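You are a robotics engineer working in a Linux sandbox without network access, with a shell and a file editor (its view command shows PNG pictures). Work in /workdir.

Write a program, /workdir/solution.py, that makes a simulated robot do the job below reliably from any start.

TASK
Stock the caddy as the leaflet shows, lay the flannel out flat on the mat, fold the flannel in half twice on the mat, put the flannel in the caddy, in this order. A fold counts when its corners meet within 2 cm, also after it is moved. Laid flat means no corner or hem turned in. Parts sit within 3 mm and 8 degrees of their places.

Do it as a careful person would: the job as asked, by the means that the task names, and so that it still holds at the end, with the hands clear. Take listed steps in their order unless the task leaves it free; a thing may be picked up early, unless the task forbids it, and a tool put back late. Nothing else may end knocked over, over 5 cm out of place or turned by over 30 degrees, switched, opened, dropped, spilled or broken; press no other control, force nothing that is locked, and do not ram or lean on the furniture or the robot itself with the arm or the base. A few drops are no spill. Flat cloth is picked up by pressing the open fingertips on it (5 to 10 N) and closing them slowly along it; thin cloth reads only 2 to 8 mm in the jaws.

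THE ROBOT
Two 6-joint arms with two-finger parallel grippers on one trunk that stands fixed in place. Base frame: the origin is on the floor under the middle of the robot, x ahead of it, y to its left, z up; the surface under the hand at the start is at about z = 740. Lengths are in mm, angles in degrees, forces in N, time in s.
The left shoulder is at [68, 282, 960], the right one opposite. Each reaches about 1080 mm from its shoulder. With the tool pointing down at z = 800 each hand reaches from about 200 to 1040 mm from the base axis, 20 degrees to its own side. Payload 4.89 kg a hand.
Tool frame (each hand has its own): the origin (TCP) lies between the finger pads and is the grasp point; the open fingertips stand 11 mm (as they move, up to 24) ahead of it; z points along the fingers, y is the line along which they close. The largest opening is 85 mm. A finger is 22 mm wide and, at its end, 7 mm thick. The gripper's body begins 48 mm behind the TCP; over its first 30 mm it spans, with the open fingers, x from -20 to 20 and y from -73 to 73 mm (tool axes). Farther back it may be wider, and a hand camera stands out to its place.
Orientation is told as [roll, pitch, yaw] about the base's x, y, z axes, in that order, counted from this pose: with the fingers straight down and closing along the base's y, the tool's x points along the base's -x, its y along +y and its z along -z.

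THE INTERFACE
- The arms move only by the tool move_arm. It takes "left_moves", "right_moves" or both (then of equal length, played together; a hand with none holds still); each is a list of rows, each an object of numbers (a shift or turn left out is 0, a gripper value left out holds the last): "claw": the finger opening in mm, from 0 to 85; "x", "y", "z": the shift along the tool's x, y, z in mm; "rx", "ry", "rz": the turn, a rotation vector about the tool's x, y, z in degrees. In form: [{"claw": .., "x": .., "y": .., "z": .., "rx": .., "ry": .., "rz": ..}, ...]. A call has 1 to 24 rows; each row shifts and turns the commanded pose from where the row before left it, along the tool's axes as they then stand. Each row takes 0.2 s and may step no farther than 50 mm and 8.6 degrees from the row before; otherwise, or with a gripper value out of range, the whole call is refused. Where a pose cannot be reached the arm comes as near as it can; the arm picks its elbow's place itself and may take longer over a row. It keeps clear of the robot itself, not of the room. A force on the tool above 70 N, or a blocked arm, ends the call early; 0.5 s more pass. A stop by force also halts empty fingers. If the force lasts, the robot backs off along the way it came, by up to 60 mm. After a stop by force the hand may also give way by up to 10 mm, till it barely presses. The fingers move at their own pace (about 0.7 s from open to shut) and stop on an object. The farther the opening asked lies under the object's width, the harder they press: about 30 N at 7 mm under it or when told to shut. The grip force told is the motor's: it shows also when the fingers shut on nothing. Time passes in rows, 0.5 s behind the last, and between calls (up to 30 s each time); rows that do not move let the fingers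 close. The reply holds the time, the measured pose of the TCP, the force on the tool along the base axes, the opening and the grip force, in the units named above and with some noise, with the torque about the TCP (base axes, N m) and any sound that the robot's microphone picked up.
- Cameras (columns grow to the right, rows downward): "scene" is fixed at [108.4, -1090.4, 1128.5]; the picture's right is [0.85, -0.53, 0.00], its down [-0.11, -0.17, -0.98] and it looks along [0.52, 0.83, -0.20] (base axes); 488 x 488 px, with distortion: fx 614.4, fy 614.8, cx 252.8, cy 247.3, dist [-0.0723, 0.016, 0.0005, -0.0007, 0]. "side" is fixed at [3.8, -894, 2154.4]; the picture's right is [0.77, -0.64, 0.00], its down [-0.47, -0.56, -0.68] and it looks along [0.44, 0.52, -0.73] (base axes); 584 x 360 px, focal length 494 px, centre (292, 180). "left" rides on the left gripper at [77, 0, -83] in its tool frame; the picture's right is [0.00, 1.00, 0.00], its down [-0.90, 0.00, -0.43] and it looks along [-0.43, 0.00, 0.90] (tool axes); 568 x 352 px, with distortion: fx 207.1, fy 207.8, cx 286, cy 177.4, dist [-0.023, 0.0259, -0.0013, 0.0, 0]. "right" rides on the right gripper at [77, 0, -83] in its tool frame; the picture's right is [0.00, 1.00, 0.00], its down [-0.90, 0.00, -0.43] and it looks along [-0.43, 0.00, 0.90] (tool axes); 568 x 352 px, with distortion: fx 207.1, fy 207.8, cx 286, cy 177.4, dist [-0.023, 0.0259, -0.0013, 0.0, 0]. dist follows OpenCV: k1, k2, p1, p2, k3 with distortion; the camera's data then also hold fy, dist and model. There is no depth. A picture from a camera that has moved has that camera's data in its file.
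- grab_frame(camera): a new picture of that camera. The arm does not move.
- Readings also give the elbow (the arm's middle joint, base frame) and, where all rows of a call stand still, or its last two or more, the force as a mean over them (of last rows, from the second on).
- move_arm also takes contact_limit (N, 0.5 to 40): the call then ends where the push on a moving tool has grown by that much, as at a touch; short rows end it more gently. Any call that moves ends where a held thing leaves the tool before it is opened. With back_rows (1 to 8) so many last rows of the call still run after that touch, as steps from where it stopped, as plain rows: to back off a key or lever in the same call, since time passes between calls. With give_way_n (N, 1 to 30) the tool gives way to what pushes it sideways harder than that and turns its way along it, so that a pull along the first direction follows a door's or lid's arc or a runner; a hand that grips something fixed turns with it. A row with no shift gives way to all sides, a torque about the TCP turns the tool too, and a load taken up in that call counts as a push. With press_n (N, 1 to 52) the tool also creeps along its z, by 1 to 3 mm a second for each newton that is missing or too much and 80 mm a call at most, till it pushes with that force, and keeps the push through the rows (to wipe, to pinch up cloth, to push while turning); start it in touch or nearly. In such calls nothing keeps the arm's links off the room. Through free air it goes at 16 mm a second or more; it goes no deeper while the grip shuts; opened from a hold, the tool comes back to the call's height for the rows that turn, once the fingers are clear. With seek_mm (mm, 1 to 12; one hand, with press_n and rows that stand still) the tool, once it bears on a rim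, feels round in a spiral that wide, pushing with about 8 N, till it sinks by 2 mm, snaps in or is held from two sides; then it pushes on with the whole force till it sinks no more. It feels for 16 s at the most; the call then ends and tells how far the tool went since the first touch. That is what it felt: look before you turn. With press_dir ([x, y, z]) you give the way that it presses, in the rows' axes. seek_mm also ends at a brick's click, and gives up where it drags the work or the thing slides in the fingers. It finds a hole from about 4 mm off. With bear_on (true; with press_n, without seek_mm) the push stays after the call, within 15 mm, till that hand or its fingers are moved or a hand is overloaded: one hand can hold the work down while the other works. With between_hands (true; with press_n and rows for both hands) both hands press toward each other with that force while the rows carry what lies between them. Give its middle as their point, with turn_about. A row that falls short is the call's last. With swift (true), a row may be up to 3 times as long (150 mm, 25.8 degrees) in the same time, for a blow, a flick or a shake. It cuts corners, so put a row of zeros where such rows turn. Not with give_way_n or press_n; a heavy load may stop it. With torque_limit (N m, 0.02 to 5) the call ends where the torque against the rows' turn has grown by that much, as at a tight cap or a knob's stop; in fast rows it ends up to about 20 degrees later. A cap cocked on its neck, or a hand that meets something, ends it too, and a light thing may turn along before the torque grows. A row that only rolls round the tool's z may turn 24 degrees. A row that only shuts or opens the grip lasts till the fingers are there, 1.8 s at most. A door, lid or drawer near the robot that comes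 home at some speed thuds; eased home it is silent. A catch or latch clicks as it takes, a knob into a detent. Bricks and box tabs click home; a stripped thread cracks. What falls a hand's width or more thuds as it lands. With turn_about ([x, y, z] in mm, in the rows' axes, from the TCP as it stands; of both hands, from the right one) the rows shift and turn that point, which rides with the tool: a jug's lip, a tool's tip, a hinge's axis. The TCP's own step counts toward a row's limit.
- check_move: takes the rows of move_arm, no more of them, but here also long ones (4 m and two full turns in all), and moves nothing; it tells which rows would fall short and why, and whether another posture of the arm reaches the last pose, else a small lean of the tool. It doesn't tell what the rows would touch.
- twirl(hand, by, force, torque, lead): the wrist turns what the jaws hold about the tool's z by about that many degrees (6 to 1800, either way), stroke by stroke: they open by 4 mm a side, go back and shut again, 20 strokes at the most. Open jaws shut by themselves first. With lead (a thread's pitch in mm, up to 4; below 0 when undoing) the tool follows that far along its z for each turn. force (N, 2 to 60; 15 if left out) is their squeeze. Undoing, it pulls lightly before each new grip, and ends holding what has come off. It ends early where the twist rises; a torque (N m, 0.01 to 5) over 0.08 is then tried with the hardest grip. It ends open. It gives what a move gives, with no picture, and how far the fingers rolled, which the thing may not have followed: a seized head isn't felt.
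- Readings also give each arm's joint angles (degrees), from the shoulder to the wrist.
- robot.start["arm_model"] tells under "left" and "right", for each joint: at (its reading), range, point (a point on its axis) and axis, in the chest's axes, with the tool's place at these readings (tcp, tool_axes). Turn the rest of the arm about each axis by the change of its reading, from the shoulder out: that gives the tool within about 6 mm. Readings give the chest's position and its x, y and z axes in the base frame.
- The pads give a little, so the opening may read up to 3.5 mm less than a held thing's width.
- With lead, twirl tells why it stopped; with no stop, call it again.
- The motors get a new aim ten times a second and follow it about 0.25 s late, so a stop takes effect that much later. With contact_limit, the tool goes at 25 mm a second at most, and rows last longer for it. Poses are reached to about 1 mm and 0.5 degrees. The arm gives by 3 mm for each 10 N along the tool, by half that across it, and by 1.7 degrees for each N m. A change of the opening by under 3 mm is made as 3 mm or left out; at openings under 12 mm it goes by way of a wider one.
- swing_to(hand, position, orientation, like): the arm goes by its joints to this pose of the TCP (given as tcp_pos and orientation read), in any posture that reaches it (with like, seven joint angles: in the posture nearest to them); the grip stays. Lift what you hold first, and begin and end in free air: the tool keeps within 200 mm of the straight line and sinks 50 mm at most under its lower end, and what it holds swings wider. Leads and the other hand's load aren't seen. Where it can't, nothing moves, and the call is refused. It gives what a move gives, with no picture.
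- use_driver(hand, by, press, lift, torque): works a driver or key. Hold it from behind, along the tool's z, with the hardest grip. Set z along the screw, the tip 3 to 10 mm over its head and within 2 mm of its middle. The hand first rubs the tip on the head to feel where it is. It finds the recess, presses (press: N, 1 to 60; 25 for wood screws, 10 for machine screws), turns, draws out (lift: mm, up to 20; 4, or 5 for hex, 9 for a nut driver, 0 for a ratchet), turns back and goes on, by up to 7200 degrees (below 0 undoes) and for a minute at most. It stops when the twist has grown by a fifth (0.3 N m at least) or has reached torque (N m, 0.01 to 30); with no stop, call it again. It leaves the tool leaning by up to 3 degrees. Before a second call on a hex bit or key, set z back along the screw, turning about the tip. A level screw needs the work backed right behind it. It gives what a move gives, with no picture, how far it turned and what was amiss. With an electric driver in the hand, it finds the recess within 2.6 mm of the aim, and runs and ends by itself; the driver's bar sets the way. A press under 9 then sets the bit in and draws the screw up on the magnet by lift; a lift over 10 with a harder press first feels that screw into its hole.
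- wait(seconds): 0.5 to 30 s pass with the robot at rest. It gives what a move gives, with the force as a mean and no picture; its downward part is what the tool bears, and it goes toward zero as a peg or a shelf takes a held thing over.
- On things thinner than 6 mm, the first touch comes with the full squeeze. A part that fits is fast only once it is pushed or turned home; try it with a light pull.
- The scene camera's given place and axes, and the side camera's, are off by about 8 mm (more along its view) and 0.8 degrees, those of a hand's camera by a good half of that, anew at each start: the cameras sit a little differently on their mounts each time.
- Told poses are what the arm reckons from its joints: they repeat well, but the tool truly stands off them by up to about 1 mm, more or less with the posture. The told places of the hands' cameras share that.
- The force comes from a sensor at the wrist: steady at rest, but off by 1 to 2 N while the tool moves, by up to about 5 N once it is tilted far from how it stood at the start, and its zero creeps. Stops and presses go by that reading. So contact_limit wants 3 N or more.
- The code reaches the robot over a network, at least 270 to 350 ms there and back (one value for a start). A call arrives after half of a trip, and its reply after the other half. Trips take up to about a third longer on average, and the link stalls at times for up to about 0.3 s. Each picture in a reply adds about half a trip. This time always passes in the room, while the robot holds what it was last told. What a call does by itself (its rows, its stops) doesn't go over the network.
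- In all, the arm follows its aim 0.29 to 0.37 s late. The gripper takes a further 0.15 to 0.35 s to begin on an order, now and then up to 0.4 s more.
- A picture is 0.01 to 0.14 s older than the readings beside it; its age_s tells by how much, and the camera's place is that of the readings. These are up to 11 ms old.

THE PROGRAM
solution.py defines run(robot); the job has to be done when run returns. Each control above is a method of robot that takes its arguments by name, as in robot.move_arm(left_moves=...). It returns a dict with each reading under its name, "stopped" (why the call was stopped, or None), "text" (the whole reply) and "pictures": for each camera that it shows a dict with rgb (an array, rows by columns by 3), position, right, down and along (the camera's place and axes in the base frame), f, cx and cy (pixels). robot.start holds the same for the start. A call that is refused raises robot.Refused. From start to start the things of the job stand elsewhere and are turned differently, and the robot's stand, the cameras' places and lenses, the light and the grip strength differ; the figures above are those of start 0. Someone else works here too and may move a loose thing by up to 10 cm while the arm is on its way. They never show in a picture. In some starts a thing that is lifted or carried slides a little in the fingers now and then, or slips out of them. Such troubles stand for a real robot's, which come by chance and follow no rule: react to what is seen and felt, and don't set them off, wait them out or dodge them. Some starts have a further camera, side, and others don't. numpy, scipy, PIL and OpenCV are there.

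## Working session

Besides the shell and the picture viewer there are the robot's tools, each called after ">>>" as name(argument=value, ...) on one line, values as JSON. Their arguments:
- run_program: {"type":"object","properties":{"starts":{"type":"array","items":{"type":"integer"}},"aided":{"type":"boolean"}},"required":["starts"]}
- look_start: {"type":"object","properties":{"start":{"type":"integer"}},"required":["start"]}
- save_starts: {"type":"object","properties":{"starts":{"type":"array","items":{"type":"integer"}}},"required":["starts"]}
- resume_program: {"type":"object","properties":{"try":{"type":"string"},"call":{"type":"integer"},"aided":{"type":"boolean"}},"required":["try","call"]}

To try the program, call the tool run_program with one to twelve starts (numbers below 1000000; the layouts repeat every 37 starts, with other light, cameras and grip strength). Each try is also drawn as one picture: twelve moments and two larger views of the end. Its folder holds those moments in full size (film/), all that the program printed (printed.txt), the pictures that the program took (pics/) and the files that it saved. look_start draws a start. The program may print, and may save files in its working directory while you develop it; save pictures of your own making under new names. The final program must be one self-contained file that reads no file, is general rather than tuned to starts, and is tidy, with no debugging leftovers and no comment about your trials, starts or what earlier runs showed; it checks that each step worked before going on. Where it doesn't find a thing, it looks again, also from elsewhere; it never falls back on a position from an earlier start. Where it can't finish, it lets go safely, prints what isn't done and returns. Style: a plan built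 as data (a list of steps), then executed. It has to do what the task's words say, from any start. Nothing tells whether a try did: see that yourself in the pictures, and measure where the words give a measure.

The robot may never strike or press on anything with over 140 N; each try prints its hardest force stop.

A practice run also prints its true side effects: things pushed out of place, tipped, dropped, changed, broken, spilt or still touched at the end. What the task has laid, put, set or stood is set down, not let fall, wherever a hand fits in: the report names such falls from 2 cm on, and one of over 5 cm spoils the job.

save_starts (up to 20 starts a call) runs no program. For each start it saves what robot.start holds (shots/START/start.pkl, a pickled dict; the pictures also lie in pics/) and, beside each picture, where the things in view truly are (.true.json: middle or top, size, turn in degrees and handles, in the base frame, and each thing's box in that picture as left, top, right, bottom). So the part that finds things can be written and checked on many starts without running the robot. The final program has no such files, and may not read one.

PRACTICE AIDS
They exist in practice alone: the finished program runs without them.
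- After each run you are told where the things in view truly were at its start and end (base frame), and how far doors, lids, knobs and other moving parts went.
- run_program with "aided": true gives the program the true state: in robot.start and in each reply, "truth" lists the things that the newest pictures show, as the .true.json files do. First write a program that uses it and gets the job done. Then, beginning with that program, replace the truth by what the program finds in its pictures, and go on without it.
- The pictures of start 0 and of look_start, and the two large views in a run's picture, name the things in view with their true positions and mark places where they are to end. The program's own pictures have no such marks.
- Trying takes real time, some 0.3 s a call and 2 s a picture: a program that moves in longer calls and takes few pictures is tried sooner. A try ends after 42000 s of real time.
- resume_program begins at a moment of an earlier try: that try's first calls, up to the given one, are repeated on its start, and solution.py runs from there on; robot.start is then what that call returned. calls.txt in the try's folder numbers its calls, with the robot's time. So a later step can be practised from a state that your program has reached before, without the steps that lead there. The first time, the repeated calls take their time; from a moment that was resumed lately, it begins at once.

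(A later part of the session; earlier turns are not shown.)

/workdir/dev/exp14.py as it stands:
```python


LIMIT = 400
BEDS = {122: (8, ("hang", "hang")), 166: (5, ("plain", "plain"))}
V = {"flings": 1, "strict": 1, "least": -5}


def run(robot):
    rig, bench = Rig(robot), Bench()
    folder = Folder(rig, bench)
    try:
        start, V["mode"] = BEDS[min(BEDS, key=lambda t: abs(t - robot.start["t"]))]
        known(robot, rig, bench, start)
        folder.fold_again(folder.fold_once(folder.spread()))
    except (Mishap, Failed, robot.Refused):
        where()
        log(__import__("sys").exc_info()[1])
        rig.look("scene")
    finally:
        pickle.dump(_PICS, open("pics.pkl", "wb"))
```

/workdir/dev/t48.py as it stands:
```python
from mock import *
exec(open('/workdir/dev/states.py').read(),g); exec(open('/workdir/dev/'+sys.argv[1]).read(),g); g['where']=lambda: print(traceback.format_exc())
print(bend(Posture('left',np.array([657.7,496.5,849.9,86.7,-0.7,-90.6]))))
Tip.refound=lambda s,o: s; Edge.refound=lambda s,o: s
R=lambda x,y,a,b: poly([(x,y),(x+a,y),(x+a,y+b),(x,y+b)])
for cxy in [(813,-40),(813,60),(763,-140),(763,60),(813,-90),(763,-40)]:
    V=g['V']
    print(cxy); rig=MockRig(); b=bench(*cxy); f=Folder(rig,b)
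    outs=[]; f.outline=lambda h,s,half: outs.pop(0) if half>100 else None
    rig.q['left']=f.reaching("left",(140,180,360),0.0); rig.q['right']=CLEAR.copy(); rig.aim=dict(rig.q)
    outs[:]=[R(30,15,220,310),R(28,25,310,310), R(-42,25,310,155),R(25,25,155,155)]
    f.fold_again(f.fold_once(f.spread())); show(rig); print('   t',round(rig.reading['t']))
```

```bash
cd /workdir; wc -l src/*.py dev/exp14.py dev/t48.py dev/mock.py; cat src/a_core.py
```

```text
  336 src/a_core.py
  151 src/b_fit.py
  115 src/c_see.py
  306 src/d_bench.py
  321 src/e_stock.py
  411 src/f_fold.py
   20 dev/exp14.py
   12 dev/t48.py
   50 dev/mock.py
 1722 total
"""Stock the polishing caddy, then spread the flannel, fold it twice and put it in the caddy.

Lengths are in mm, angles in degrees, places in the base frame. A hand's pose is the vector
[x, y, z, lean_x, lean_y, yaw]: the tool is turned by yaw about the vertical and then leant, so
that the fingers point toward (lean_x, lean_y) by as many degrees as that vector is long.
"""
import itertools
from functools import cached_property, lru_cache
from typing import NamedTuple
import pickle, time  #D

import cv2
import numpy as np
from scipy import ndimage, optimize, spatial
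from scipy.spatial.transform import Rotation

HANDS = ("left", "right")
UP = np.array([0.0, 0.0, 1.0])
TOOL_DOWN = np.diag([-1.0, 1.0, -1.0])
PAD_WIDTH = 22.0
_LOG = open("log.txt", "w")  #D
_PICS = []  #D
np.set_printoptions(precision=1, suppress=True, linewidth=200)  #D
def log(*a):  #D
    print(*[round(float(x), 2) if isinstance(x, (float, np.floating)) else x for x in a], file=_LOG); _LOG.flush()  #D


class Mishap(Exception):
    """A thing is not where it was thought to be; a new look and a new try may help."""


class Failed(Exception):
    """A step could not be done."""


# ---------------------------------------------------------------- geometry

def heading(angle):
    return np.array([np.cos(np.radians(angle)), np.sin(np.radians(angle))])


def bearing(vector):
    return float(np.degrees(np.arctan2(vector[1], vector[0])))


def wrap(angle, period=360.0):
    return (angle + period / 2) % period - period / 2


def norm(vector):
    return np.linalg.norm(vector, axis=-1)


def unit(vector):
    return np.asarray(vector, float) / max(norm(vector), 1e-9)


def across(vector):
    """The plane vector turned a quarter turn to the left."""
    return np.array([-vector[1], vector[0]])


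def at_height(point, z):
    return np.array([point[0], point[1], z], float)


def pose(point, yaw=0.0, lean=(0.0, 0.0)):
    return np.array([*point[:3], *lean, yaw], float)


def shifted(q, offset):
    return q + np.array([*offset, 0.0, 0.0, 0.0])


def at_least(q, z):
    return shifted(q, max(0.0, z - q[2]) * UP)


def lean_matrix(lean):
    return Rotation.from_rotvec([lean[1], -lean[0], 0.0], degrees=True).as_matrix()


def tool_axes(q):
    return lean_matrix(q[3:5]) @ turn_matrix("z", q[5]) @ TOOL_DOWN


def downward(q):
    """The downward direction in the tool's axes."""
    return (-tool_axes(q)[2]).tolist()


def turn_matrix(axis, angle):
    return Rotation.from_euler(axis, angle, degrees=True).as_matrix()


def frame(point, axes=np.eye(3)):
    return np.block([[axes, np.array(point, float)[:, None]], [np.zeros((1, 3)), np.ones((1, 1))]])


def level_frame(place, z=0.0):
    """The frame at a place [x, y, yaw] of the table."""
    return frame(at_height(place, z), turn_matrix("z", place[2]))


def carried(matrix, points):
    return np.asarray(points, float) @ matrix[:3, :3].T + matrix[:3, 3]


def pose_of(tool):
    """The pose of a hand whose tool has this frame."""
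    lean = unit(tool[:2, 2]) * np.degrees(np.arccos(np.clip(-tool[2, 2], -1, 1)))
    return pose(tool[:3, 3], bearing((lean_matrix(lean).T @ tool[:3, :3] @ TOOL_DOWN)[:, 0]), lean)


def tip_ahead(opening):
    """How far the fingertips stand ahead of the TCP; the linkage swings them forward as they shut."""
    return np.sqrt(57.15 ** 2 - (opening / 2 - 5.1) ** 2) - 32.8


# ---------------------------------------------------------------- the arms

SIDE = {"left": 1.0, "right": -1.0}
UPPER_ARM, FOREARM, WRIST_SIDE, WRIST_AHEAD, WRIST_TO_TCP = 425.0, 392.0, 134.0, 100.0, 242.0


def shoulder(hand):
    return np.array([60.0, 420.0 * SIDE[hand], 960.0])


class Posture:
    """Where the joints of an arm lie for a pose of its hand."""

    def __init__(self, hand, q):
        axes, base, side = tool_axes(q), shoulder(hand), SIDE[hand]
        self.wrist = q[:3] - WRIST_TO_TCP * axes[:, 2]
        flat = (self.wrist - base)[:2]
        self.azimuth = bearing(flat) + side * np.degrees(np.arcsin(min(1.0, WRIST_SIDE / norm(flat))))
        ahead, normal = at_height(heading(self.azimuth), 0), at_height(heading(self.azimuth + 90), 0)
        link = np.cross(axes[:, 2], normal)
        self.regular = norm(link)
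        link = unit(link)
        self.inner_wrist = self.wrist - WRIST_AHEAD * link
        self.forearm_end = self.inner_wrist + side * WRIST_SIDE * normal
        out, rise = (self.forearm_end - base) @ ahead, self.forearm_end[2] - base[2]
        span = np.hypot(out, rise)
        self.spare = min(UPPER_ARM + FOREARM - span, span - 200.0)
        cosine = (UPPER_ARM ** 2 + span ** 2 - FOREARM ** 2) / (2 * UPPER_ARM * span)
        lift = np.arctan2(rise, out) + np.arccos(np.clip(cosine, -1, 1))
        self.elbow = base + UPPER_ARM * (np.cos(lift) * ahead + np.sin(lift) * UP)
        self.roll = np.degrees(np.arctan2(np.cross(-link, axes[:, 0]) @ axes[:, 2], -link @ axes[:, 0]))
        self.roll += 360 * np.round((self.azimuth - q[5] - self.roll) / 360)

    def underside(self):
        """Points under the wrist's joints."""
        disc = np.insert(45 * heading(np.arange(0, 360, 45)).T, 2, -62, axis=1)
        return np.vstack([joint + disc for joint in (self.wrist, self.inner_wrist, self.forearm_end)])

    def fine(self, spare=10.0):
        return self.spare >= spare and abs(self.roll) <= 170 and self.regular > 0.3


def leant_to_reach(hand, point, yaw, ahead=0.0, lean=(0.0, 0.0), toward=None):
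    """The pose with this point so far ahead of the TCP, and with this lean.

    Where the arm needs that, it leans farther: away from the shoulder, or else along the bearing toward."""
    way = heading(bearing(point - shoulder(hand)) if toward is None else toward)
    for extra in np.arange(0.0, 70.0 - norm(lean), 2.0):
        q = pose(point, yaw, lean + extra * way)
        q = shifted(q, -ahead * tool_axes(q)[:, 2])
        if Posture(hand, q).spare >= 10:
            break
    return q


# ---------------------------------------------------------------- pictures

class View:
    """A picture of a hand's camera, with the camera's frame and lens and with the frame and opening of the hand."""

    def __init__(self, data, hand, tool, opening):
        self.rgb, self.hand, self.tool, self.opening = data["rgb"].astype(np.float32), hand, tool, opening
        self.told = frame(data["position"], Rotation.from_matrix(np.column_stack([data["right"], data["down"], data["along"]])).as_matrix())
        self.lens = np.array([[data["f"], 0, data["cx"]], [0, data.get("fy", data["f"]), data["cy"]], [0, 0, 1]], float)
        self.dist = np.array(data.get("dist", np.zeros(5)), float)
        self.mount(np.zeros(6))

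    @cached_property
    def tones(self):
        """For each pixel: log red over green, log blue over green, and log green."""
        red, green, blue = np.moveaxis(np.log(cv2.GaussianBlur(self.rgb, (0, 0), 0.6) + 2), -1, 0)
        return np.stack([red - green, blue - green, green], -1)

    def mount(self, error):
        """Correct the told place by the shift and the turn with which the camera sits on its mount."""
        self.position = carried(self.told, error[:3])
        self.axes = self.told[:3, :3] @ Rotation.from_rotvec(error[3:], degrees=True).as_matrix()

    def shows(self, points):
        """Which of the points lie within the picture and not behind the fingers."""
        pixels = self.project(points)
        inside = (pixels > 4).all(-1) & (pixels < np.array(self.rgb.shape[1::-1]) - 5).all(-1)
        eye, ray = (self.position - self.tool[:3, 3]) @ self.tool[:3, :3], (np.asarray(points, float) - self.position) @ self.tool[:3, :3]
        _, y, z = np.moveaxis(eye + ray * (eye[0] - PAD_WIDTH / 2) / np.maximum(-ray[..., :1], 1e-6), -1, 0)
        behind = tip_ahead(self.opening) + 4 - z
        between = (np.abs(y) < 0.85 * self.opening / 2 - 3) & (z > -35)
        return inside & ((behind < 0) | between | (np.abs(y) > self.opening / 2 + 14 + behind))

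    def project(self, points):
        """Pixels of the points; far outside the picture for those that the camera cannot see."""
        local = (np.asarray(points, float) - self.position) @ self.axes
        depth = np.maximum(local[..., 2], 1e-3)
        x, y = local[..., 0] / depth, local[..., 1] / depth
        r2 = np.minimum(x * x + y * y, 4.0)
        k1, k2, p1, p2, k3 = self.dist
        gain = 1 + r2 * (k1 + r2 * (k2 + r2 * k3))
        u = x * gain + 2 * p1 * x * y + p2 * (r2 + 2 * x * x)
        v = y * gain + p1 * (r2 + 2 * y * y) + 2 * p2 * x * y
        pixels = np.stack([u, v], -1) * self.lens.diagonal()[:2] + self.lens[:2, 2]
        return np.where(r2[..., None] < 4.0, pixels, -1000.0)

    def rays(self, pixels):
        pixels = np.asarray(pixels, float)
        ideal = cv2.undistortPoints(pixels.reshape(-1, 1, 2), self.lens, self.dist).reshape(-1, 2)
        rays = np.column_stack([ideal, np.ones(len(ideal))]) @ self.axes.T
        return (rays / norm(rays)[:, None]).reshape(*pixels.shape[:-1], 3)

    def on_plane(self, pixels, point, normal=UP):
        rays = self.rays(pixels)
        return self.position + rays * (((point - self.position) @ normal) / (rays @ normal))[..., None]

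    def sample(self, image, points, outside=0.0):
        """The image's values at the pixels where a two-dimensional array of points appears."""
        pixels = self.project(points).astype(np.float32)
        return cv2.remap(image.astype(np.float32), pixels[..., 0], pixels[..., 1], cv2.INTER_LINEAR,
                         borderMode=cv2.BORDER_CONSTANT, borderValue=(outside,) * 3)

    def edge_strength(self, lines):
        """How fast the colour changes along these lines of pixels; changes of shade count less."""
        slope = slopes(self.rgb, lines)
        return norm(slope - 0.6 * slope.mean(axis=-1, keepdims=True))


def slopes(image, lines):
    return ndimage.gaussian_filter1d(cv2.remap(image, lines[..., 0], lines[..., 1], cv2.INTER_CUBIC), 1.5, axis=1, order=1, mode="nearest")


def triangulate(eyes, points):
    """The place where the lines from the eyes through the points meet, and the widest miss."""
    rejections = [np.eye(3) - np.outer(d, d) for d in (unit(point - eye) for eye, point in zip(eyes, points))]
    place = np.linalg.solve(sum(rejections), sum(r @ eye for r, eye in zip(rejections, eyes)))
    return place, max(norm(r @ (place - eye)) for r, eye in zip(rejections, eyes))


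# ---------------------------------------------------------------- the robot

class Rig:
    """The robot, driven by poses in the base frame."""

    def __init__(self, robot):
        self.robot = robot
        self.reading = robot.start
        self.aim = {hand: self.pose(hand) for hand in HANDS}
        self.mounts = {hand: np.zeros(6) for hand in HANDS}
        self.eyes = {}

    def tool(self, hand):
        axes = Rotation.from_euler("xyz", self.reading[hand + "_orientation"], degrees=True).as_matrix() @ TOOL_DOWN
        return frame(self.reading[hand + "_tcp_pos"], axes)

    def pose(self, hand, tool=None):
        q = pose_of(self.tool(hand) if tool is None else tool)
        roll = -SIDE[hand] * self.reading[hand + "_joint angles"][6]
        q[5] += 360 * np.round((Posture(hand, q).roll - roll) / 360)
        return q

    def opening(self, hand):
        return self.reading[hand + "_opening"]

    def force(self, hand):
        return np.array(self.reading[hand + "_ft_force"], float)

    def send(self, rows, **options):
        """One call of move_arm; returns why it was stopped, or None."""
        t0 = time.time()  #D
        self.reading = self.robot.move_arm(**{hand + "_moves": moves for hand, moves in rows.items()}, **options)
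        log("   t", self.reading["t"], "w", round(time.time() - t0), "n", len(list(rows.values())[0]), options or "", (self.reading["stopped"] or "")[:150], *[f"{h[0].upper()} {self.pose(h)} F{self.force(h)} o{self.opening(h)} g{self.reading[h + '_grasp_force']}" for h in rows])  #D
        return self.reading["stopped"]

    def move(self, paths, step=45.0, turn=8.4, claw=None, **options):
        """Lead the hands together through their lists of poses; returns why they were stopped, or None."""
        paths = {hand: np.vstack([self.aim[hand], path]) for hand, path in paths.items()}
        legs = np.array([np.diff(path, axis=0) for path in paths.values()])
        turn /= 1 + max(norm(path[:, 3:5]).max() for path in paths.values()) / 200
        counts = np.maximum(norm(legs[..., :3]) / step, norm(legs[..., 3:]) / turn).max(axis=0)
        counts = np.maximum(np.ceil(counts - 1e-6), 1).astype(int)
        marks = np.concatenate([[0]] + [leg + np.arange(1, n + 1) / n for leg, n in enumerate(counts)])
        poses = {hand: np.column_stack([np.interp(marks, np.arange(len(path)), column) for column in path.T]) for hand, path in paths.items()}
        for batch in np.array_split(np.arange(1, len(marks)), np.ceil((len(marks) - 1) / 24)):
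            rows = {hand: [row_between(way[k - 1], way[k]) for k in batch] for hand, way in poses.items()}
            for hand in set(rows) & set(claw or ()):
                rows[hand][0]["claw"] = float(claw[hand])
            stopped = self.send(rows, **options)
            misses = {hand: self.pose(hand) - way[batch[-1]] for hand, way in poses.items()}
            for hand, miss in misses.items():
                astray = stopped or norm(miss[:3]) > 5 or norm(miss[3:]) > 2
                if astray and not stopped: log("   ASTRAY", hand, miss, [l[:200] for l in self.reading["text"].split("\n") if ":" not in l[:25]][:1])  #D
                self.aim[hand] = poses[hand][batch[-1]] + (miss if astray or "press_n" in options else 0)
            if stopped or max(norm(miss[:3]) for miss in misses.values()) > 15:
                return stopped or "fell short"
        return None

    def grip(self, openings, **options):
        """Take the jaws through their lists of openings while the arms stand still."""
        stopped = self.send({hand: [{"claw": float(w)} for w in widths] for hand, widths in openings.items()}, **options)
        if stopped or options:
            self.aim.update({hand: self.pose(hand) for hand in openings})
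        return stopped

    def look(self, camera):
        reply = self.robot.grab_frame(camera=camera)
        hand = camera if camera in HANDS else "left"
        view = View(reply["pictures"][camera], hand, self.tool(hand), self.opening(hand))
        view.mount(self.mounts.get(camera, np.zeros(6)))
        if camera in self.eyes:
            view.tool = view.told @ np.linalg.inv(self.eyes[hand])
            self.aim[hand] = self.pose(hand, view.tool)
        view.index = len(_PICS); _PICS.append(dict(reply["pictures"][camera], cam=camera, mount=self.mounts.get(camera), tool=view.tool, truth=reply.get("truth"), reading={k: v for k, v in self.reading.items() if k.startswith(HANDS) or k == "t"}))  #D
        fl = [t for t in reply.get("truth") or [] if t["name"] == "flannel"]  #D
        log("   pic", view.index, camera, *([np.array(fl[0]["own_corners"]).astype(int).tolist(), fl[0]["top_z"], fl[0]["lies_open"]] if fl else []))  #D
        return view


def row_between(a, b):
    axes = tool_axes(a)
    turn = Rotation.from_matrix(axes.T @ tool_axes(b)).as_rotvec(degrees=True)
    return dict(zip(("x", "y", "z", "rx", "ry", "rz"), map(float, [*axes.T @ (b - a)[:3], *turn])))
```

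```bash
cd /workdir; cat src/f_fold.py
```

```text
# ---------------------------------------------------------------- handling the flannel

FINGERTIPS = tip_ahead(0.0)
PINCH_FORCE, WIPE_FORCE, STIFFNESS = 5.0, 3.0, 0.75
SHUTTING = np.array([1, 1, 1, 0.6, 0.3, 0, 0])
UPRIGHT = np.zeros((2, 2))
CLEAR = pose((600, -120, 950), 20)
MIDDLE = np.array(MAT_SIZE) / 2
BRINK, OVERHANG, MARGIN = -25.5, 18.0, 28.0
APPROACH = ((60, 110, 30), (0, 70, 50), (-26, 25, 58), (-26, 11, 58), (0, 11, 58))
INSET = 20.0


class Pinch(NamedTuple):
    """A way to take the flannel: how far from its edge, with which opening, and how far the fingers lean toward the cloth."""
    bite: float
    opening: float
    lean: float = 0.0

    def deeper(self, by):
        return Pinch(self.bite + by, self.opening + by, self.lean)


CORNER_PINCH = Pinch(14.0, 40.0)


class Hands:
    """What the hands do with cloth. Points are given in the mat's frame, which lies at its near right corner."""

    def __init__(self, rig, bench):
        self.rig, self.bench = rig, bench
        self.reversed = dict.fromkeys(HANDS, 0.0)
        self.grips = {}

    @property
    def mat(self):
        return level_frame(self.bench.mat, MAT_TOP) @ frame(at_height(-MIDDLE, 0))

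    def reaching(self, hand, point, yaw, ahead=0.0, lean=(0.0, 0.0), toward=None):
        return leant_to_reach(hand, carried(self.mat, point), yaw + self.bench.mat[2], ahead, lean, toward)

    def fingertips(self, hand):
        q = self.rig.aim[hand]
        return carried(np.linalg.inv(self.mat), q[:3] + FINGERTIPS * tool_axes(q)[:, 2])

    def span(self):
        return norm(self.fingertips("left") - self.fingertips("right"))

    def along(self):
        return bearing(self.fingertips("left") - self.fingertips("right"))

    def holds(self, hand):
        return V.get("least", 0.45) < self.rig.opening(hand) < 20

    def go(self, paths, **options):
        """Move the hands, and make sure that they get there."""
        stopped = self.rig.move(paths, **options)
        if stopped:
            log("SHORT", stopped)  #D
            raise Mishap

    def carry(self, paths, **options):
        """Move the hands, and make sure that they still hold the flannel."""
        self.go(paths, **options)
        if not all(map(self.holds, paths)):
            log("LOST")  #D
            raise Mishap

    def outline(self, hand, spot, half):
        return outline_in(self.rig.look(hand), self.mat, spot, half)

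    def overview(self, hands=HANDS):
        """The flannel's outline, seen from high above the mat; of the hands only these move."""
        goals = {"left": self.reaching("left", (140, 180, 360), 0.0), "right": CLEAR}
        self.go({hand: [at_least(self.rig.aim[hand], 880), goals[hand]] for hand in hands}, claw={"left": 85})
        log("OVERVIEW")  #D
        return self.outline("left", MIDDLE, 300)

    def over(self, hand, tip, pinch, yaw, rise):
        """The pose in which the open fingertips stand so far above the cloth, in front of the tip."""
        point = at_height(tip.inside(pinch.bite), 4 + rise)
        toward = tip.inward + 180 * (heading(tip.inward) @ (carried(self.mat, point) - shoulder(hand))[:2] < 0)
        q = self.reaching(hand, point, yaw + wrap(tip.inward - yaw, 180), tip_ahead(pinch.opening), pinch.lean * heading(tip.inward), toward)
        return shifted(q, PAD_WIDTH / 2 * np.sin(np.radians(norm(q[3:5]))) * UP)

    def take(self, holds):
        """Look closely at each hand's tip and pinch it up; a hold is a tip, a pinch and about the hand's yaw."""
        rig = self.rig

        def lookout(hand, tip, pinch, yaw, rise=75.0):
            return self.over(hand, tip, pinch._replace(lean=pinch.lean * (hand == "right")), yaw, rise)

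        self.go({hand: [at_least(rig.aim[hand], 880), lookout(hand, *hold, 130), lookout(hand, *hold)] for hand, hold in holds.items()},
                claw={hand: pinch.opening for hand, (_, pinch, _) in holds.items()})
        tips = {hand: tip.refound(self.outline(hand, tip.point, 90)) for hand, (tip, _, _) in holds.items()}
        for hand, (_, pinch, yaw) in holds.items():
            tip = tips[hand]
            for attempt in range(3):
                log("PINCH", hand, holds[hand][0].point, tip.point, tip.inward, norm(self.over(hand, tip, pinch, yaw, 0)[3:5]))  #D
                self.go({hand: [self.over(hand, tip, pinch, yaw, rise) for rise in (45, 15, 0)]})
                rig.grip({hand: pinch.opening * SHUTTING}, press_n=PINCH_FORCE, press_dir=downward(rig.aim[hand]))
                rig.move({hand: [shifted(rig.aim[hand], 4 * UP)]})
                log("HOLDS", hand, rig.opening(hand))  #D
                if self.holds(hand):
                    break
                pinch = pinch.deeper(4.0)
                self.go({hand: [lookout(hand, tip, pinch, yaw)]}, claw={hand: pinch.opening})
                tip = tip.refound(self.outline(hand, tip.point, 90))
            else:
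                raise Mishap
            self.reversed[hand] = 180.0 * (abs(wrap(tip.inward - rig.aim[hand][5])) > 90)

    def one_sided(self, senses, widths):
        """Take the pressed jaws through these openings, so that the finger on the side of each hand's sense stays in place."""
        steps = [(float(width), float(np.clip(before - width, -8, 8) / 2)) for before, width in zip(widths, widths[1:])]
        self.rig.send({hand: [{"claw": float(widths[0])}] * 3 + [row for width, way in steps for row in ({"claw": width}, {"y": sense * way})] + [{}]
                       for hand, sense in senses.items()}, press_n=4.0)
        self.rig.aim.update({hand: self.rig.pose(hand) for hand in senses})

    def wipe(self, strokes, yaw):
        """Press the shut fingertips on the cloth, and drag it from the start to the end of each hand's stroke."""
        poses = {hand: [self.reaching(hand, at_height(point, 7), yaw, FINGERTIPS) for point in stroke] for hand, stroke in strokes.items()}
        self.go({hand: [shifted(first, rise * UP) for rise in (100, 20, 0)] for hand, (first, _) in poses.items()}, claw=dict.fromkeys(strokes, 0))
        self.go({hand: [first] * 4 + [last] * 2 for hand, (first, last) in poses.items()}, step=10, press_n=WIPE_FORCE)
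        self.go({hand: [shifted(self.rig.aim[hand], 40 * UP)] for hand in strokes})

    def let_go(self, hands):
        """Press the pinched corners on the ground and open the fingers on them, which draws the pinch out again."""
        rig = self.rig
        rig.grip({hand: [0, 0, 0, 0, 18, 18, 32, 32, 42, 42, 50] for hand in hands}, press_n=4.0, press_dir=downward(rig.aim[hands[0]]))
        rig.move({hand: [shifted(rig.aim[hand], 70 * UP)] for hand in hands}, step=35)

    def put_down(self):
        """Bring the flannel down on the mat, if a hand still holds it, and open the hands."""
        rig = self.rig
        hand = next(filter(self.holds, HANDS), None)
        for other in HANDS[::-1]:
            if other != hand:
                rig.grip({other: [50]})
                rig.move({other: [at_least(rig.aim[other], 900), PARKED[other]]})
        if hand:
            rig.move({hand: [self.held(hand, station, 45) for station in ((170, 170, 430), (70, 70, 25))]})
            rig.grip({hand: [50]})

    def held(self, hand, point, inward, lean=(0.0, 0.0)):
        """The pose in which the hand holds its tip at this point, with the cloth toward inward."""
        return self.reaching(hand, point, wrap(inward - self.reversed[hand]), FINGERTIPS, lean)

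    def holding(self, point, along, span, leans=UPRIGHT):
        """The poses in which the hands hold a line that runs from this point."""
        end = point + at_height(span * heading(along), 0)
        return {"left": self.held("left", end, along + 180, leans[0]), "right": self.held("right", point, along, leans[1])}

    def follow(self, stations, **options):
        self.carry({hand: [poses[hand] for poses in stations] for hand in HANDS}, **options)

    def stretch(self, poses, span, most, pull=3.0):
        """Widen the span until the cloth between the hands is taut; poses(span) tells where the hands are."""
        rig, pulls = self.rig, []
        for span in np.arange(span, max(span + 1, most), 7.0):
            self.follow([poses(span)] * 3)
            pulls.append((rig.force("right") - rig.force("left"))[:2] @ heading(self.along()) / 2)
            if pulls[-1] - min(pulls) > 0.7 * pull:
                break
        log("STRETCH", span, np.round(np.array(pulls) - min(pulls), 1).tolist())  #D
        return span - max(pulls[-1] - min(pulls) - pull, 0) / STIFFNESS

    def hem_at(self, place, ahead, rise, pitch, wider=0.0):
        """The poses in which the hands hold a hem by its faces, with its middle so far ahead of this place [x, y, yaw].

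        At a pitch of 0 the fingers point down, at 90 ahead."""
        hem = self.mat @ level_frame(place) @ frame((ahead, 0, rise), turn_matrix("y", -pitch))
        return {hand: pose_of(hem @ frame((0, SIDE[hand] * wider / 2, 0)) @ grip) for hand, grip in self.grips.items()}

    def overhang(self, corners):
        """Drag the hem between these right and left corners until it stands out over the table's edge; returns its ends."""
        tips = {hand: Tip(corner, -45 * SIDE[hand]) for hand, corner in zip(HANDS[::-1], corners)}

        def spot(hand):
            return tips[hand].point + (50, -18 * SIDE[hand])

        for _ in range(4):
            self.go({hand: [at_least(self.rig.aim[hand], 850), self.reaching(hand, at_height(spot(hand), 100), -90.0, FINGERTIPS)] for hand in HANDS},
                    claw=dict.fromkeys(HANDS, 0))
            ends = {}
            for hand in HANDS:
                outline = self.outline(hand, tips[hand].point, 90)
                tips[hand] = tips[hand].refound(outline)
                inset = np.array([0, SIDE[hand] * INSET])
                ends[hand] = Edge(tips[hand].point - inset, 0.0).refound(outline).point + inset
            misses = {hand: BRINK - OVERHANG - end[0] for hand, end in ends.items() if abs(BRINK - OVERHANG - end[0]) > 7}
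            log("ENDS", ends["right"], ends["left"])  #D
            if not misses:
                return ends
            aside = (len(misses) > 1) * (np.clip(ends["right"][1], MARGIN - 10, MARGIN + 10) - ends["right"][1])
            ways = {hand: np.array([miss, aside - 0.05 * SIDE[hand] * min(miss, 0)]) for hand, miss in misses.items()}
            self.wipe({hand: (spot(hand), spot(hand) + way) for hand, way in ways.items()}, -90.0)
            tips.update({hand: tips[hand]._replace(point=tips[hand].point + way) for hand, way in ways.items()})
        raise Mishap

    def take_by_faces(self, corners, toes):
        """Take the near hem by its faces, close to its corners; returns its place and its length.

        Each hand's fingers point to the left by its toe."""
        ends = self.overhang(corners)
        place, width = line_between(ends["right"], ends["left"]), norm(ends["left"] - ends["right"])
        for hand, toe in zip(HANDS, toes):
            slant = PAD_WIDTH / 2 * np.sin(np.radians(toe))
            tips = (0, SIDE[hand] * (width / 2 - INSET) + slant, slant + ends[hand][0] - BRINK + 1)
            self.grips[hand] = frame(tips, turn_matrix("x", toe) @ turn_matrix("z", -90) @ TOOL_DOWN) @ frame(-FINGERTIPS * UP)
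        self.go({hand: [self.hem_at(place, *station)[hand] for station in APPROACH] for hand in HANDS}, claw=dict.fromkeys(HANDS, 44))
        for hand in HANDS: self.rig.look(hand)  #D
        self.rig.grip(dict.fromkeys(HANDS, [22, 0]))
        log("HOLDS faces", self.rig.opening("left"), self.rig.opening("right"))  #D
        for hand in HANDS: self.rig.look(hand)  #D
        self.reversed = dict.fromkeys(HANDS, 90.0)
        self.follow([self.hem_at(place, 8, 50, 55)])
        return place, width

    def release_hem(self, place, rise, pitch, way):
        """Open the fingers and take them that way off the hem."""
        for hand in HANDS: self.rig.look(hand)  #D
        self.rig.grip(dict.fromkeys(HANDS, [14]))
        stations = [self.hem_at(place, *station) for station in ((way, rise, pitch), (way, rise + 40, pitch), (0, 140, np.clip(pitch, -15, 25)))]
        self.go({hand: [poses[hand] for poses in stations] for hand in HANDS}, step=20)
        for hand in HANDS: self.rig.look(hand)  #D


def leans_of(poses):
    return np.array([poses[hand][3:5] for hand in HANDS])


def line_between(right, left):
    """The place [x, y, yaw] midway between these points, facing so that they lie on its right and left."""
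    return at_height((right + left) / 2, bearing(left - right) - 90)


# ---------------------------------------------------------------- spreading the flannel

FLING = ((95, 330), (-30, 320), (75, 320), (195, 300), (225, 320), (205, 280), (205, 150), (150, 60), (55, 38), (35, 21))


class Spreader(Hands):
    """Lays the flannel out flat."""

    def draw_out(self, tip):
        """Lift the flannel by this tip and draw it across the mat; returns the tip that trails behind."""
        def on_diagonal(ahead, rise):
            return self.held("left", (ahead, ahead + 15, rise), 225)

        self.take({"left": (tip, CORNER_PINCH, 0.0)})
        path = [shifted(self.rig.aim["left"], 150 * UP), on_diagonal(58, 435)] + [on_diagonal(5, 435)] * 4
        self.carry({"left": path + [on_diagonal(40, 385), on_diagonal(207, 170), on_diagonal(302, 25)]}, step=38)
        self.go({"right": [self.reaching("right", (40, 40, 200), 45.0)]}, claw={"right": 50})
        log("TAILPIC")  #D
        outline = self.outline("right", (100, 100), 190)
        return tip_at(outline, extreme(outline, 225))

    def take_diagonal(self, tip):
        """Get the flannel by two opposite corners."""
        for least in (390, 390, 380, 340):
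            tip = self.draw_out(tip)
            length = norm(tip.point - self.fingertips("left")[:2])
            log("TAIL", tip.point, tip.inward, length)  #D
            if length > least:
                return self.take({"right": (tip, CORNER_PINCH, 45.0)})
            self.rig.grip({"left": [50]})
            self.go({"left": [shifted(self.rig.aim["left"], 80 * UP)], "right": [CLEAR]})
        raise Mishap

    def open_up(self, outline):
        """Get the heaped flannel by two neighbouring corners: lay it as a triangle, and change the left hand over to the apex."""
        self.take_diagonal(tip_at(outline, extreme(outline, 233)))
        span = self.span() - 10
        leans = leans_of(self.holding((260, 30, 290), 90, span + 20))

        def poses(span, ahead=260.0, rise=290.0):
            return self.holding((ahead, 30, rise), 90, span, min(1.0, rise / 250) * leans)

        self.follow([poses(span, 90, 150), poses(span)], step=35)
        span = self.stretch(poses, span, min(span + 70, 430), 1.5)
        log("LAY triangle", span)  #D
        self.follow([poses(span, 260, 255), poses(span, 150, 130), poses(span, 50, 40), poses(span, 15, 12)], step=35)
        self.let_go(["left"])
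        outline = self.overview(["left"])
        apex = tip_at(outline, extreme(outline, 0))
        way = 70 * heading(bearing(apex.point - self.fingertips("right")[:2]) - 96)
        self.wipe({"left": (apex.inside(32), apex.inside(32) + way)}, 0.0)
        outline = self.overview(["left"])
        self.take({"left": (tip_at(outline, extreme(outline, -15)), CORNER_PINCH, 0.0)})
        log("SPAN", self.span())  #D
        if not 170 < self.span() < 320:
            raise Mishap

    def take_near_hem(self, corners):
        along = bearing(corners[3] - corners[0])
        self.take({"right": (Tip(corners[0], along - 45), CORNER_PINCH, 45.0), "left": (Tip(corners[3], along - 135), CORNER_PINCH, -45.0)})

    def draw_over_edge(self):
        """Hang the held hem before the table and draw the flannel up over the edge, which smooths out its other end."""
        span, turn = self.span() - 10, 90 - self.along()

        def poses(span, ahead=-50.0, rise=335.0, share=0.0):
            lean = np.array([[8.0, 0.0], [30.0, 22.0]]) * min(1.0, rise / 150)
            return self.holding((ahead, 25, rise), 90 - share * turn, span, lean)

        self.follow([poses(span, 35, 150, 1.0), poses(span, 35, 300, 0.7), poses(span, 10, 335, 0.35), poses(span)], step=35)
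        span = self.stretch(poses, span, 310)
        log("LAY edge", span)  #D
        self.follow([poses(span, *station) for station in ((-80, 335), (-80, 170), (200, 200), (235, 150), (235, 20))], step=30)
        self.rig.grip(dict.fromkeys(HANDS, [30]))
        self.go({hand: [shifted(self.rig.aim[hand], (-10, -10, 70))] for hand in HANDS})

    def fling(self, corners):
        """Lift the near hem, pull it taut, fling the flannel out over the mat and draw it back."""
        self.take_by_faces(corners[[0, 3]], (0.0, 40.0))
        place = np.array([0.0, MARGIN + CLOTH / 2, 0.0])

        def poses(wider, ahead=125.0, rise=330.0):
            return self.hem_at(place, ahead, rise, 40.0, wider)

        self.follow([poses(-3, 15, 160), poses(-3)], step=35)
        wider = self.stretch(poses, -3, 30, 1.5)
        log("LAY fling", wider)  #D
        self.follow([poses(wider, 175)] * 4)
        self.follow([poses(wider, *station) for station in FLING], step=149, turn=25, swift=True)
        self.release_hem(place + (FLING[-1][0], 0, 0), FLING[-1][1], 40.0, -28.0)

    def is_flat(self, outline):
        corners = square_of(outline)
        sides, stray = sides_of(corners), misfit(outline, corners).max()
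        log("FLAT?", coverage(outline), sides, stray, misfit(outline, corners)[:, 0])  #D
        return np.abs(sides - CLOTH).max() < 14 and stray < 14

    def spread(self):
        flings = 0  #D
        for _ in range(12):
            try:
                outline = self.overview()
                if coverage(outline) > 0.85 and (self.is_flat(outline) or flings >= V["flings"]):
                    return corners_of(outline)
                if self.rig.reading["t"] > LIMIT: raise Failed  #D
                corners = corners_of(outline)
                hem, bow = sides_of(corners)[3], misfit(outline, corners)[3].max()
                log("HEM", hem, coverage(outline), bow)  #D
                if not 210 < hem < 335 or coverage(outline) < 0.4:
                    self.open_up(outline)
                    self.draw_over_edge()
                elif hem > 285 and bow < 14:
                    self.fling(corners)
                    flings += 1  #D
                else:
                    self.take_near_hem(corners)
                    self.draw_over_edge()
            except Mishap:
                where()  #D
                if V.get("strict"): raise  #D
                self.put_down()
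        raise Failed("the flannel would not lie flat")


# ---------------------------------------------------------------- folding the flannel

class Folder(Spreader):
    """Folds the flannel and puts it away."""

    def lower_hem(self, place, width):
        """The right and left corner of the hem that lies about at this place, with the cloth behind it, as the hands see them."""
        tips = {hand: Tip(placed((0, SIDE[hand] * width / 2), place), place[2] - 135 * SIDE[hand]) for hand in HANDS}
        corners = [tips[hand].refound(self.outline(hand, tips[hand].point, 90)).point for hand in HANDS[::-1]]
        log("LOWER", *corners)  #D
        return corners

    def fold_once(self, corners):
        """Lift the flannel by its near hem, lay its free half down toward the left, and bring the hem back onto the free one."""
        start, width = self.take_by_faces(corners[[0, 3]], (28.0, 40.0))
        place = np.array([BRINK - OVERHANG + width / 2, MARGIN, -90.0])
        top = np.array([70.0, start[1], 0.0])
        self.follow([self.hem_at(start, 60, 170, 40), self.hem_at(top, 0, 335, 20)]
                    + [self.hem_at(top + share * (place - top), 20 * share, 335, 20 * (1 - share)) for share in (0.25, 0.5, 0.75, 1.0)], step=30)
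        for _ in range(3):
            path = [(30, 335, 0)] * 5 + [(-15, 298, -5), (-115, 250, -15), (-175, 200, -25), (-190, 160, -25), (-70, 80, -20)]
            self.follow([self.hem_at(place, *station) for station in path], step=25)
            self.rig.look("scene")  #D
            near, far = self.lower_hem(place, width)
            if abs(near[0] - BRINK + OVERHANG) < 6:
                break
            self.follow([self.hem_at(place, -40, 200, -10)])
            place[0] -= near[0] - BRINK + OVERHANG
        goal = line_between(near, far)
        self.follow([self.hem_at(goal, *station) for station in ((-45, 50, -25), (-8, 27, -30))], step=15)
        self.release_hem(at_height(placed((-8, 0), goal), goal[2]), 27, -30.0, 24.0)
        return self.folded()

    def fold_again(self, corners):
        """Lift the doubled flannel by its near end, which draws the far end closer, and lay it over onto that."""
        start, width = self.take_by_faces(corners[[0, 3]], (0.0, 40.0))
        place = np.array([0.0, start[1], 0.0])
        self.follow([self.hem_at(place, *station) for station in ((0, 150, 40), (20, 215, 25), (50, 185, 15), (105, 115, 5))], step=25)
        self.rig.look("scene")  #D
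        goal = line_between(*self.lower_hem(place + (175, 0, 0), width))
        self.follow([self.hem_at(goal, *station) for station in ((-50, 65, 0), (-15, 33, 0))], step=15)
        self.release_hem(at_height(placed((-15, 0), goal), goal[2]), 33, 0.0, 26.0)
        return self.folded()

    def folded(self):
        corners = square_of(self.overview())
        log("FOLDED", sides_of(corners), corners.round().tolist())  #D
        return corners
```

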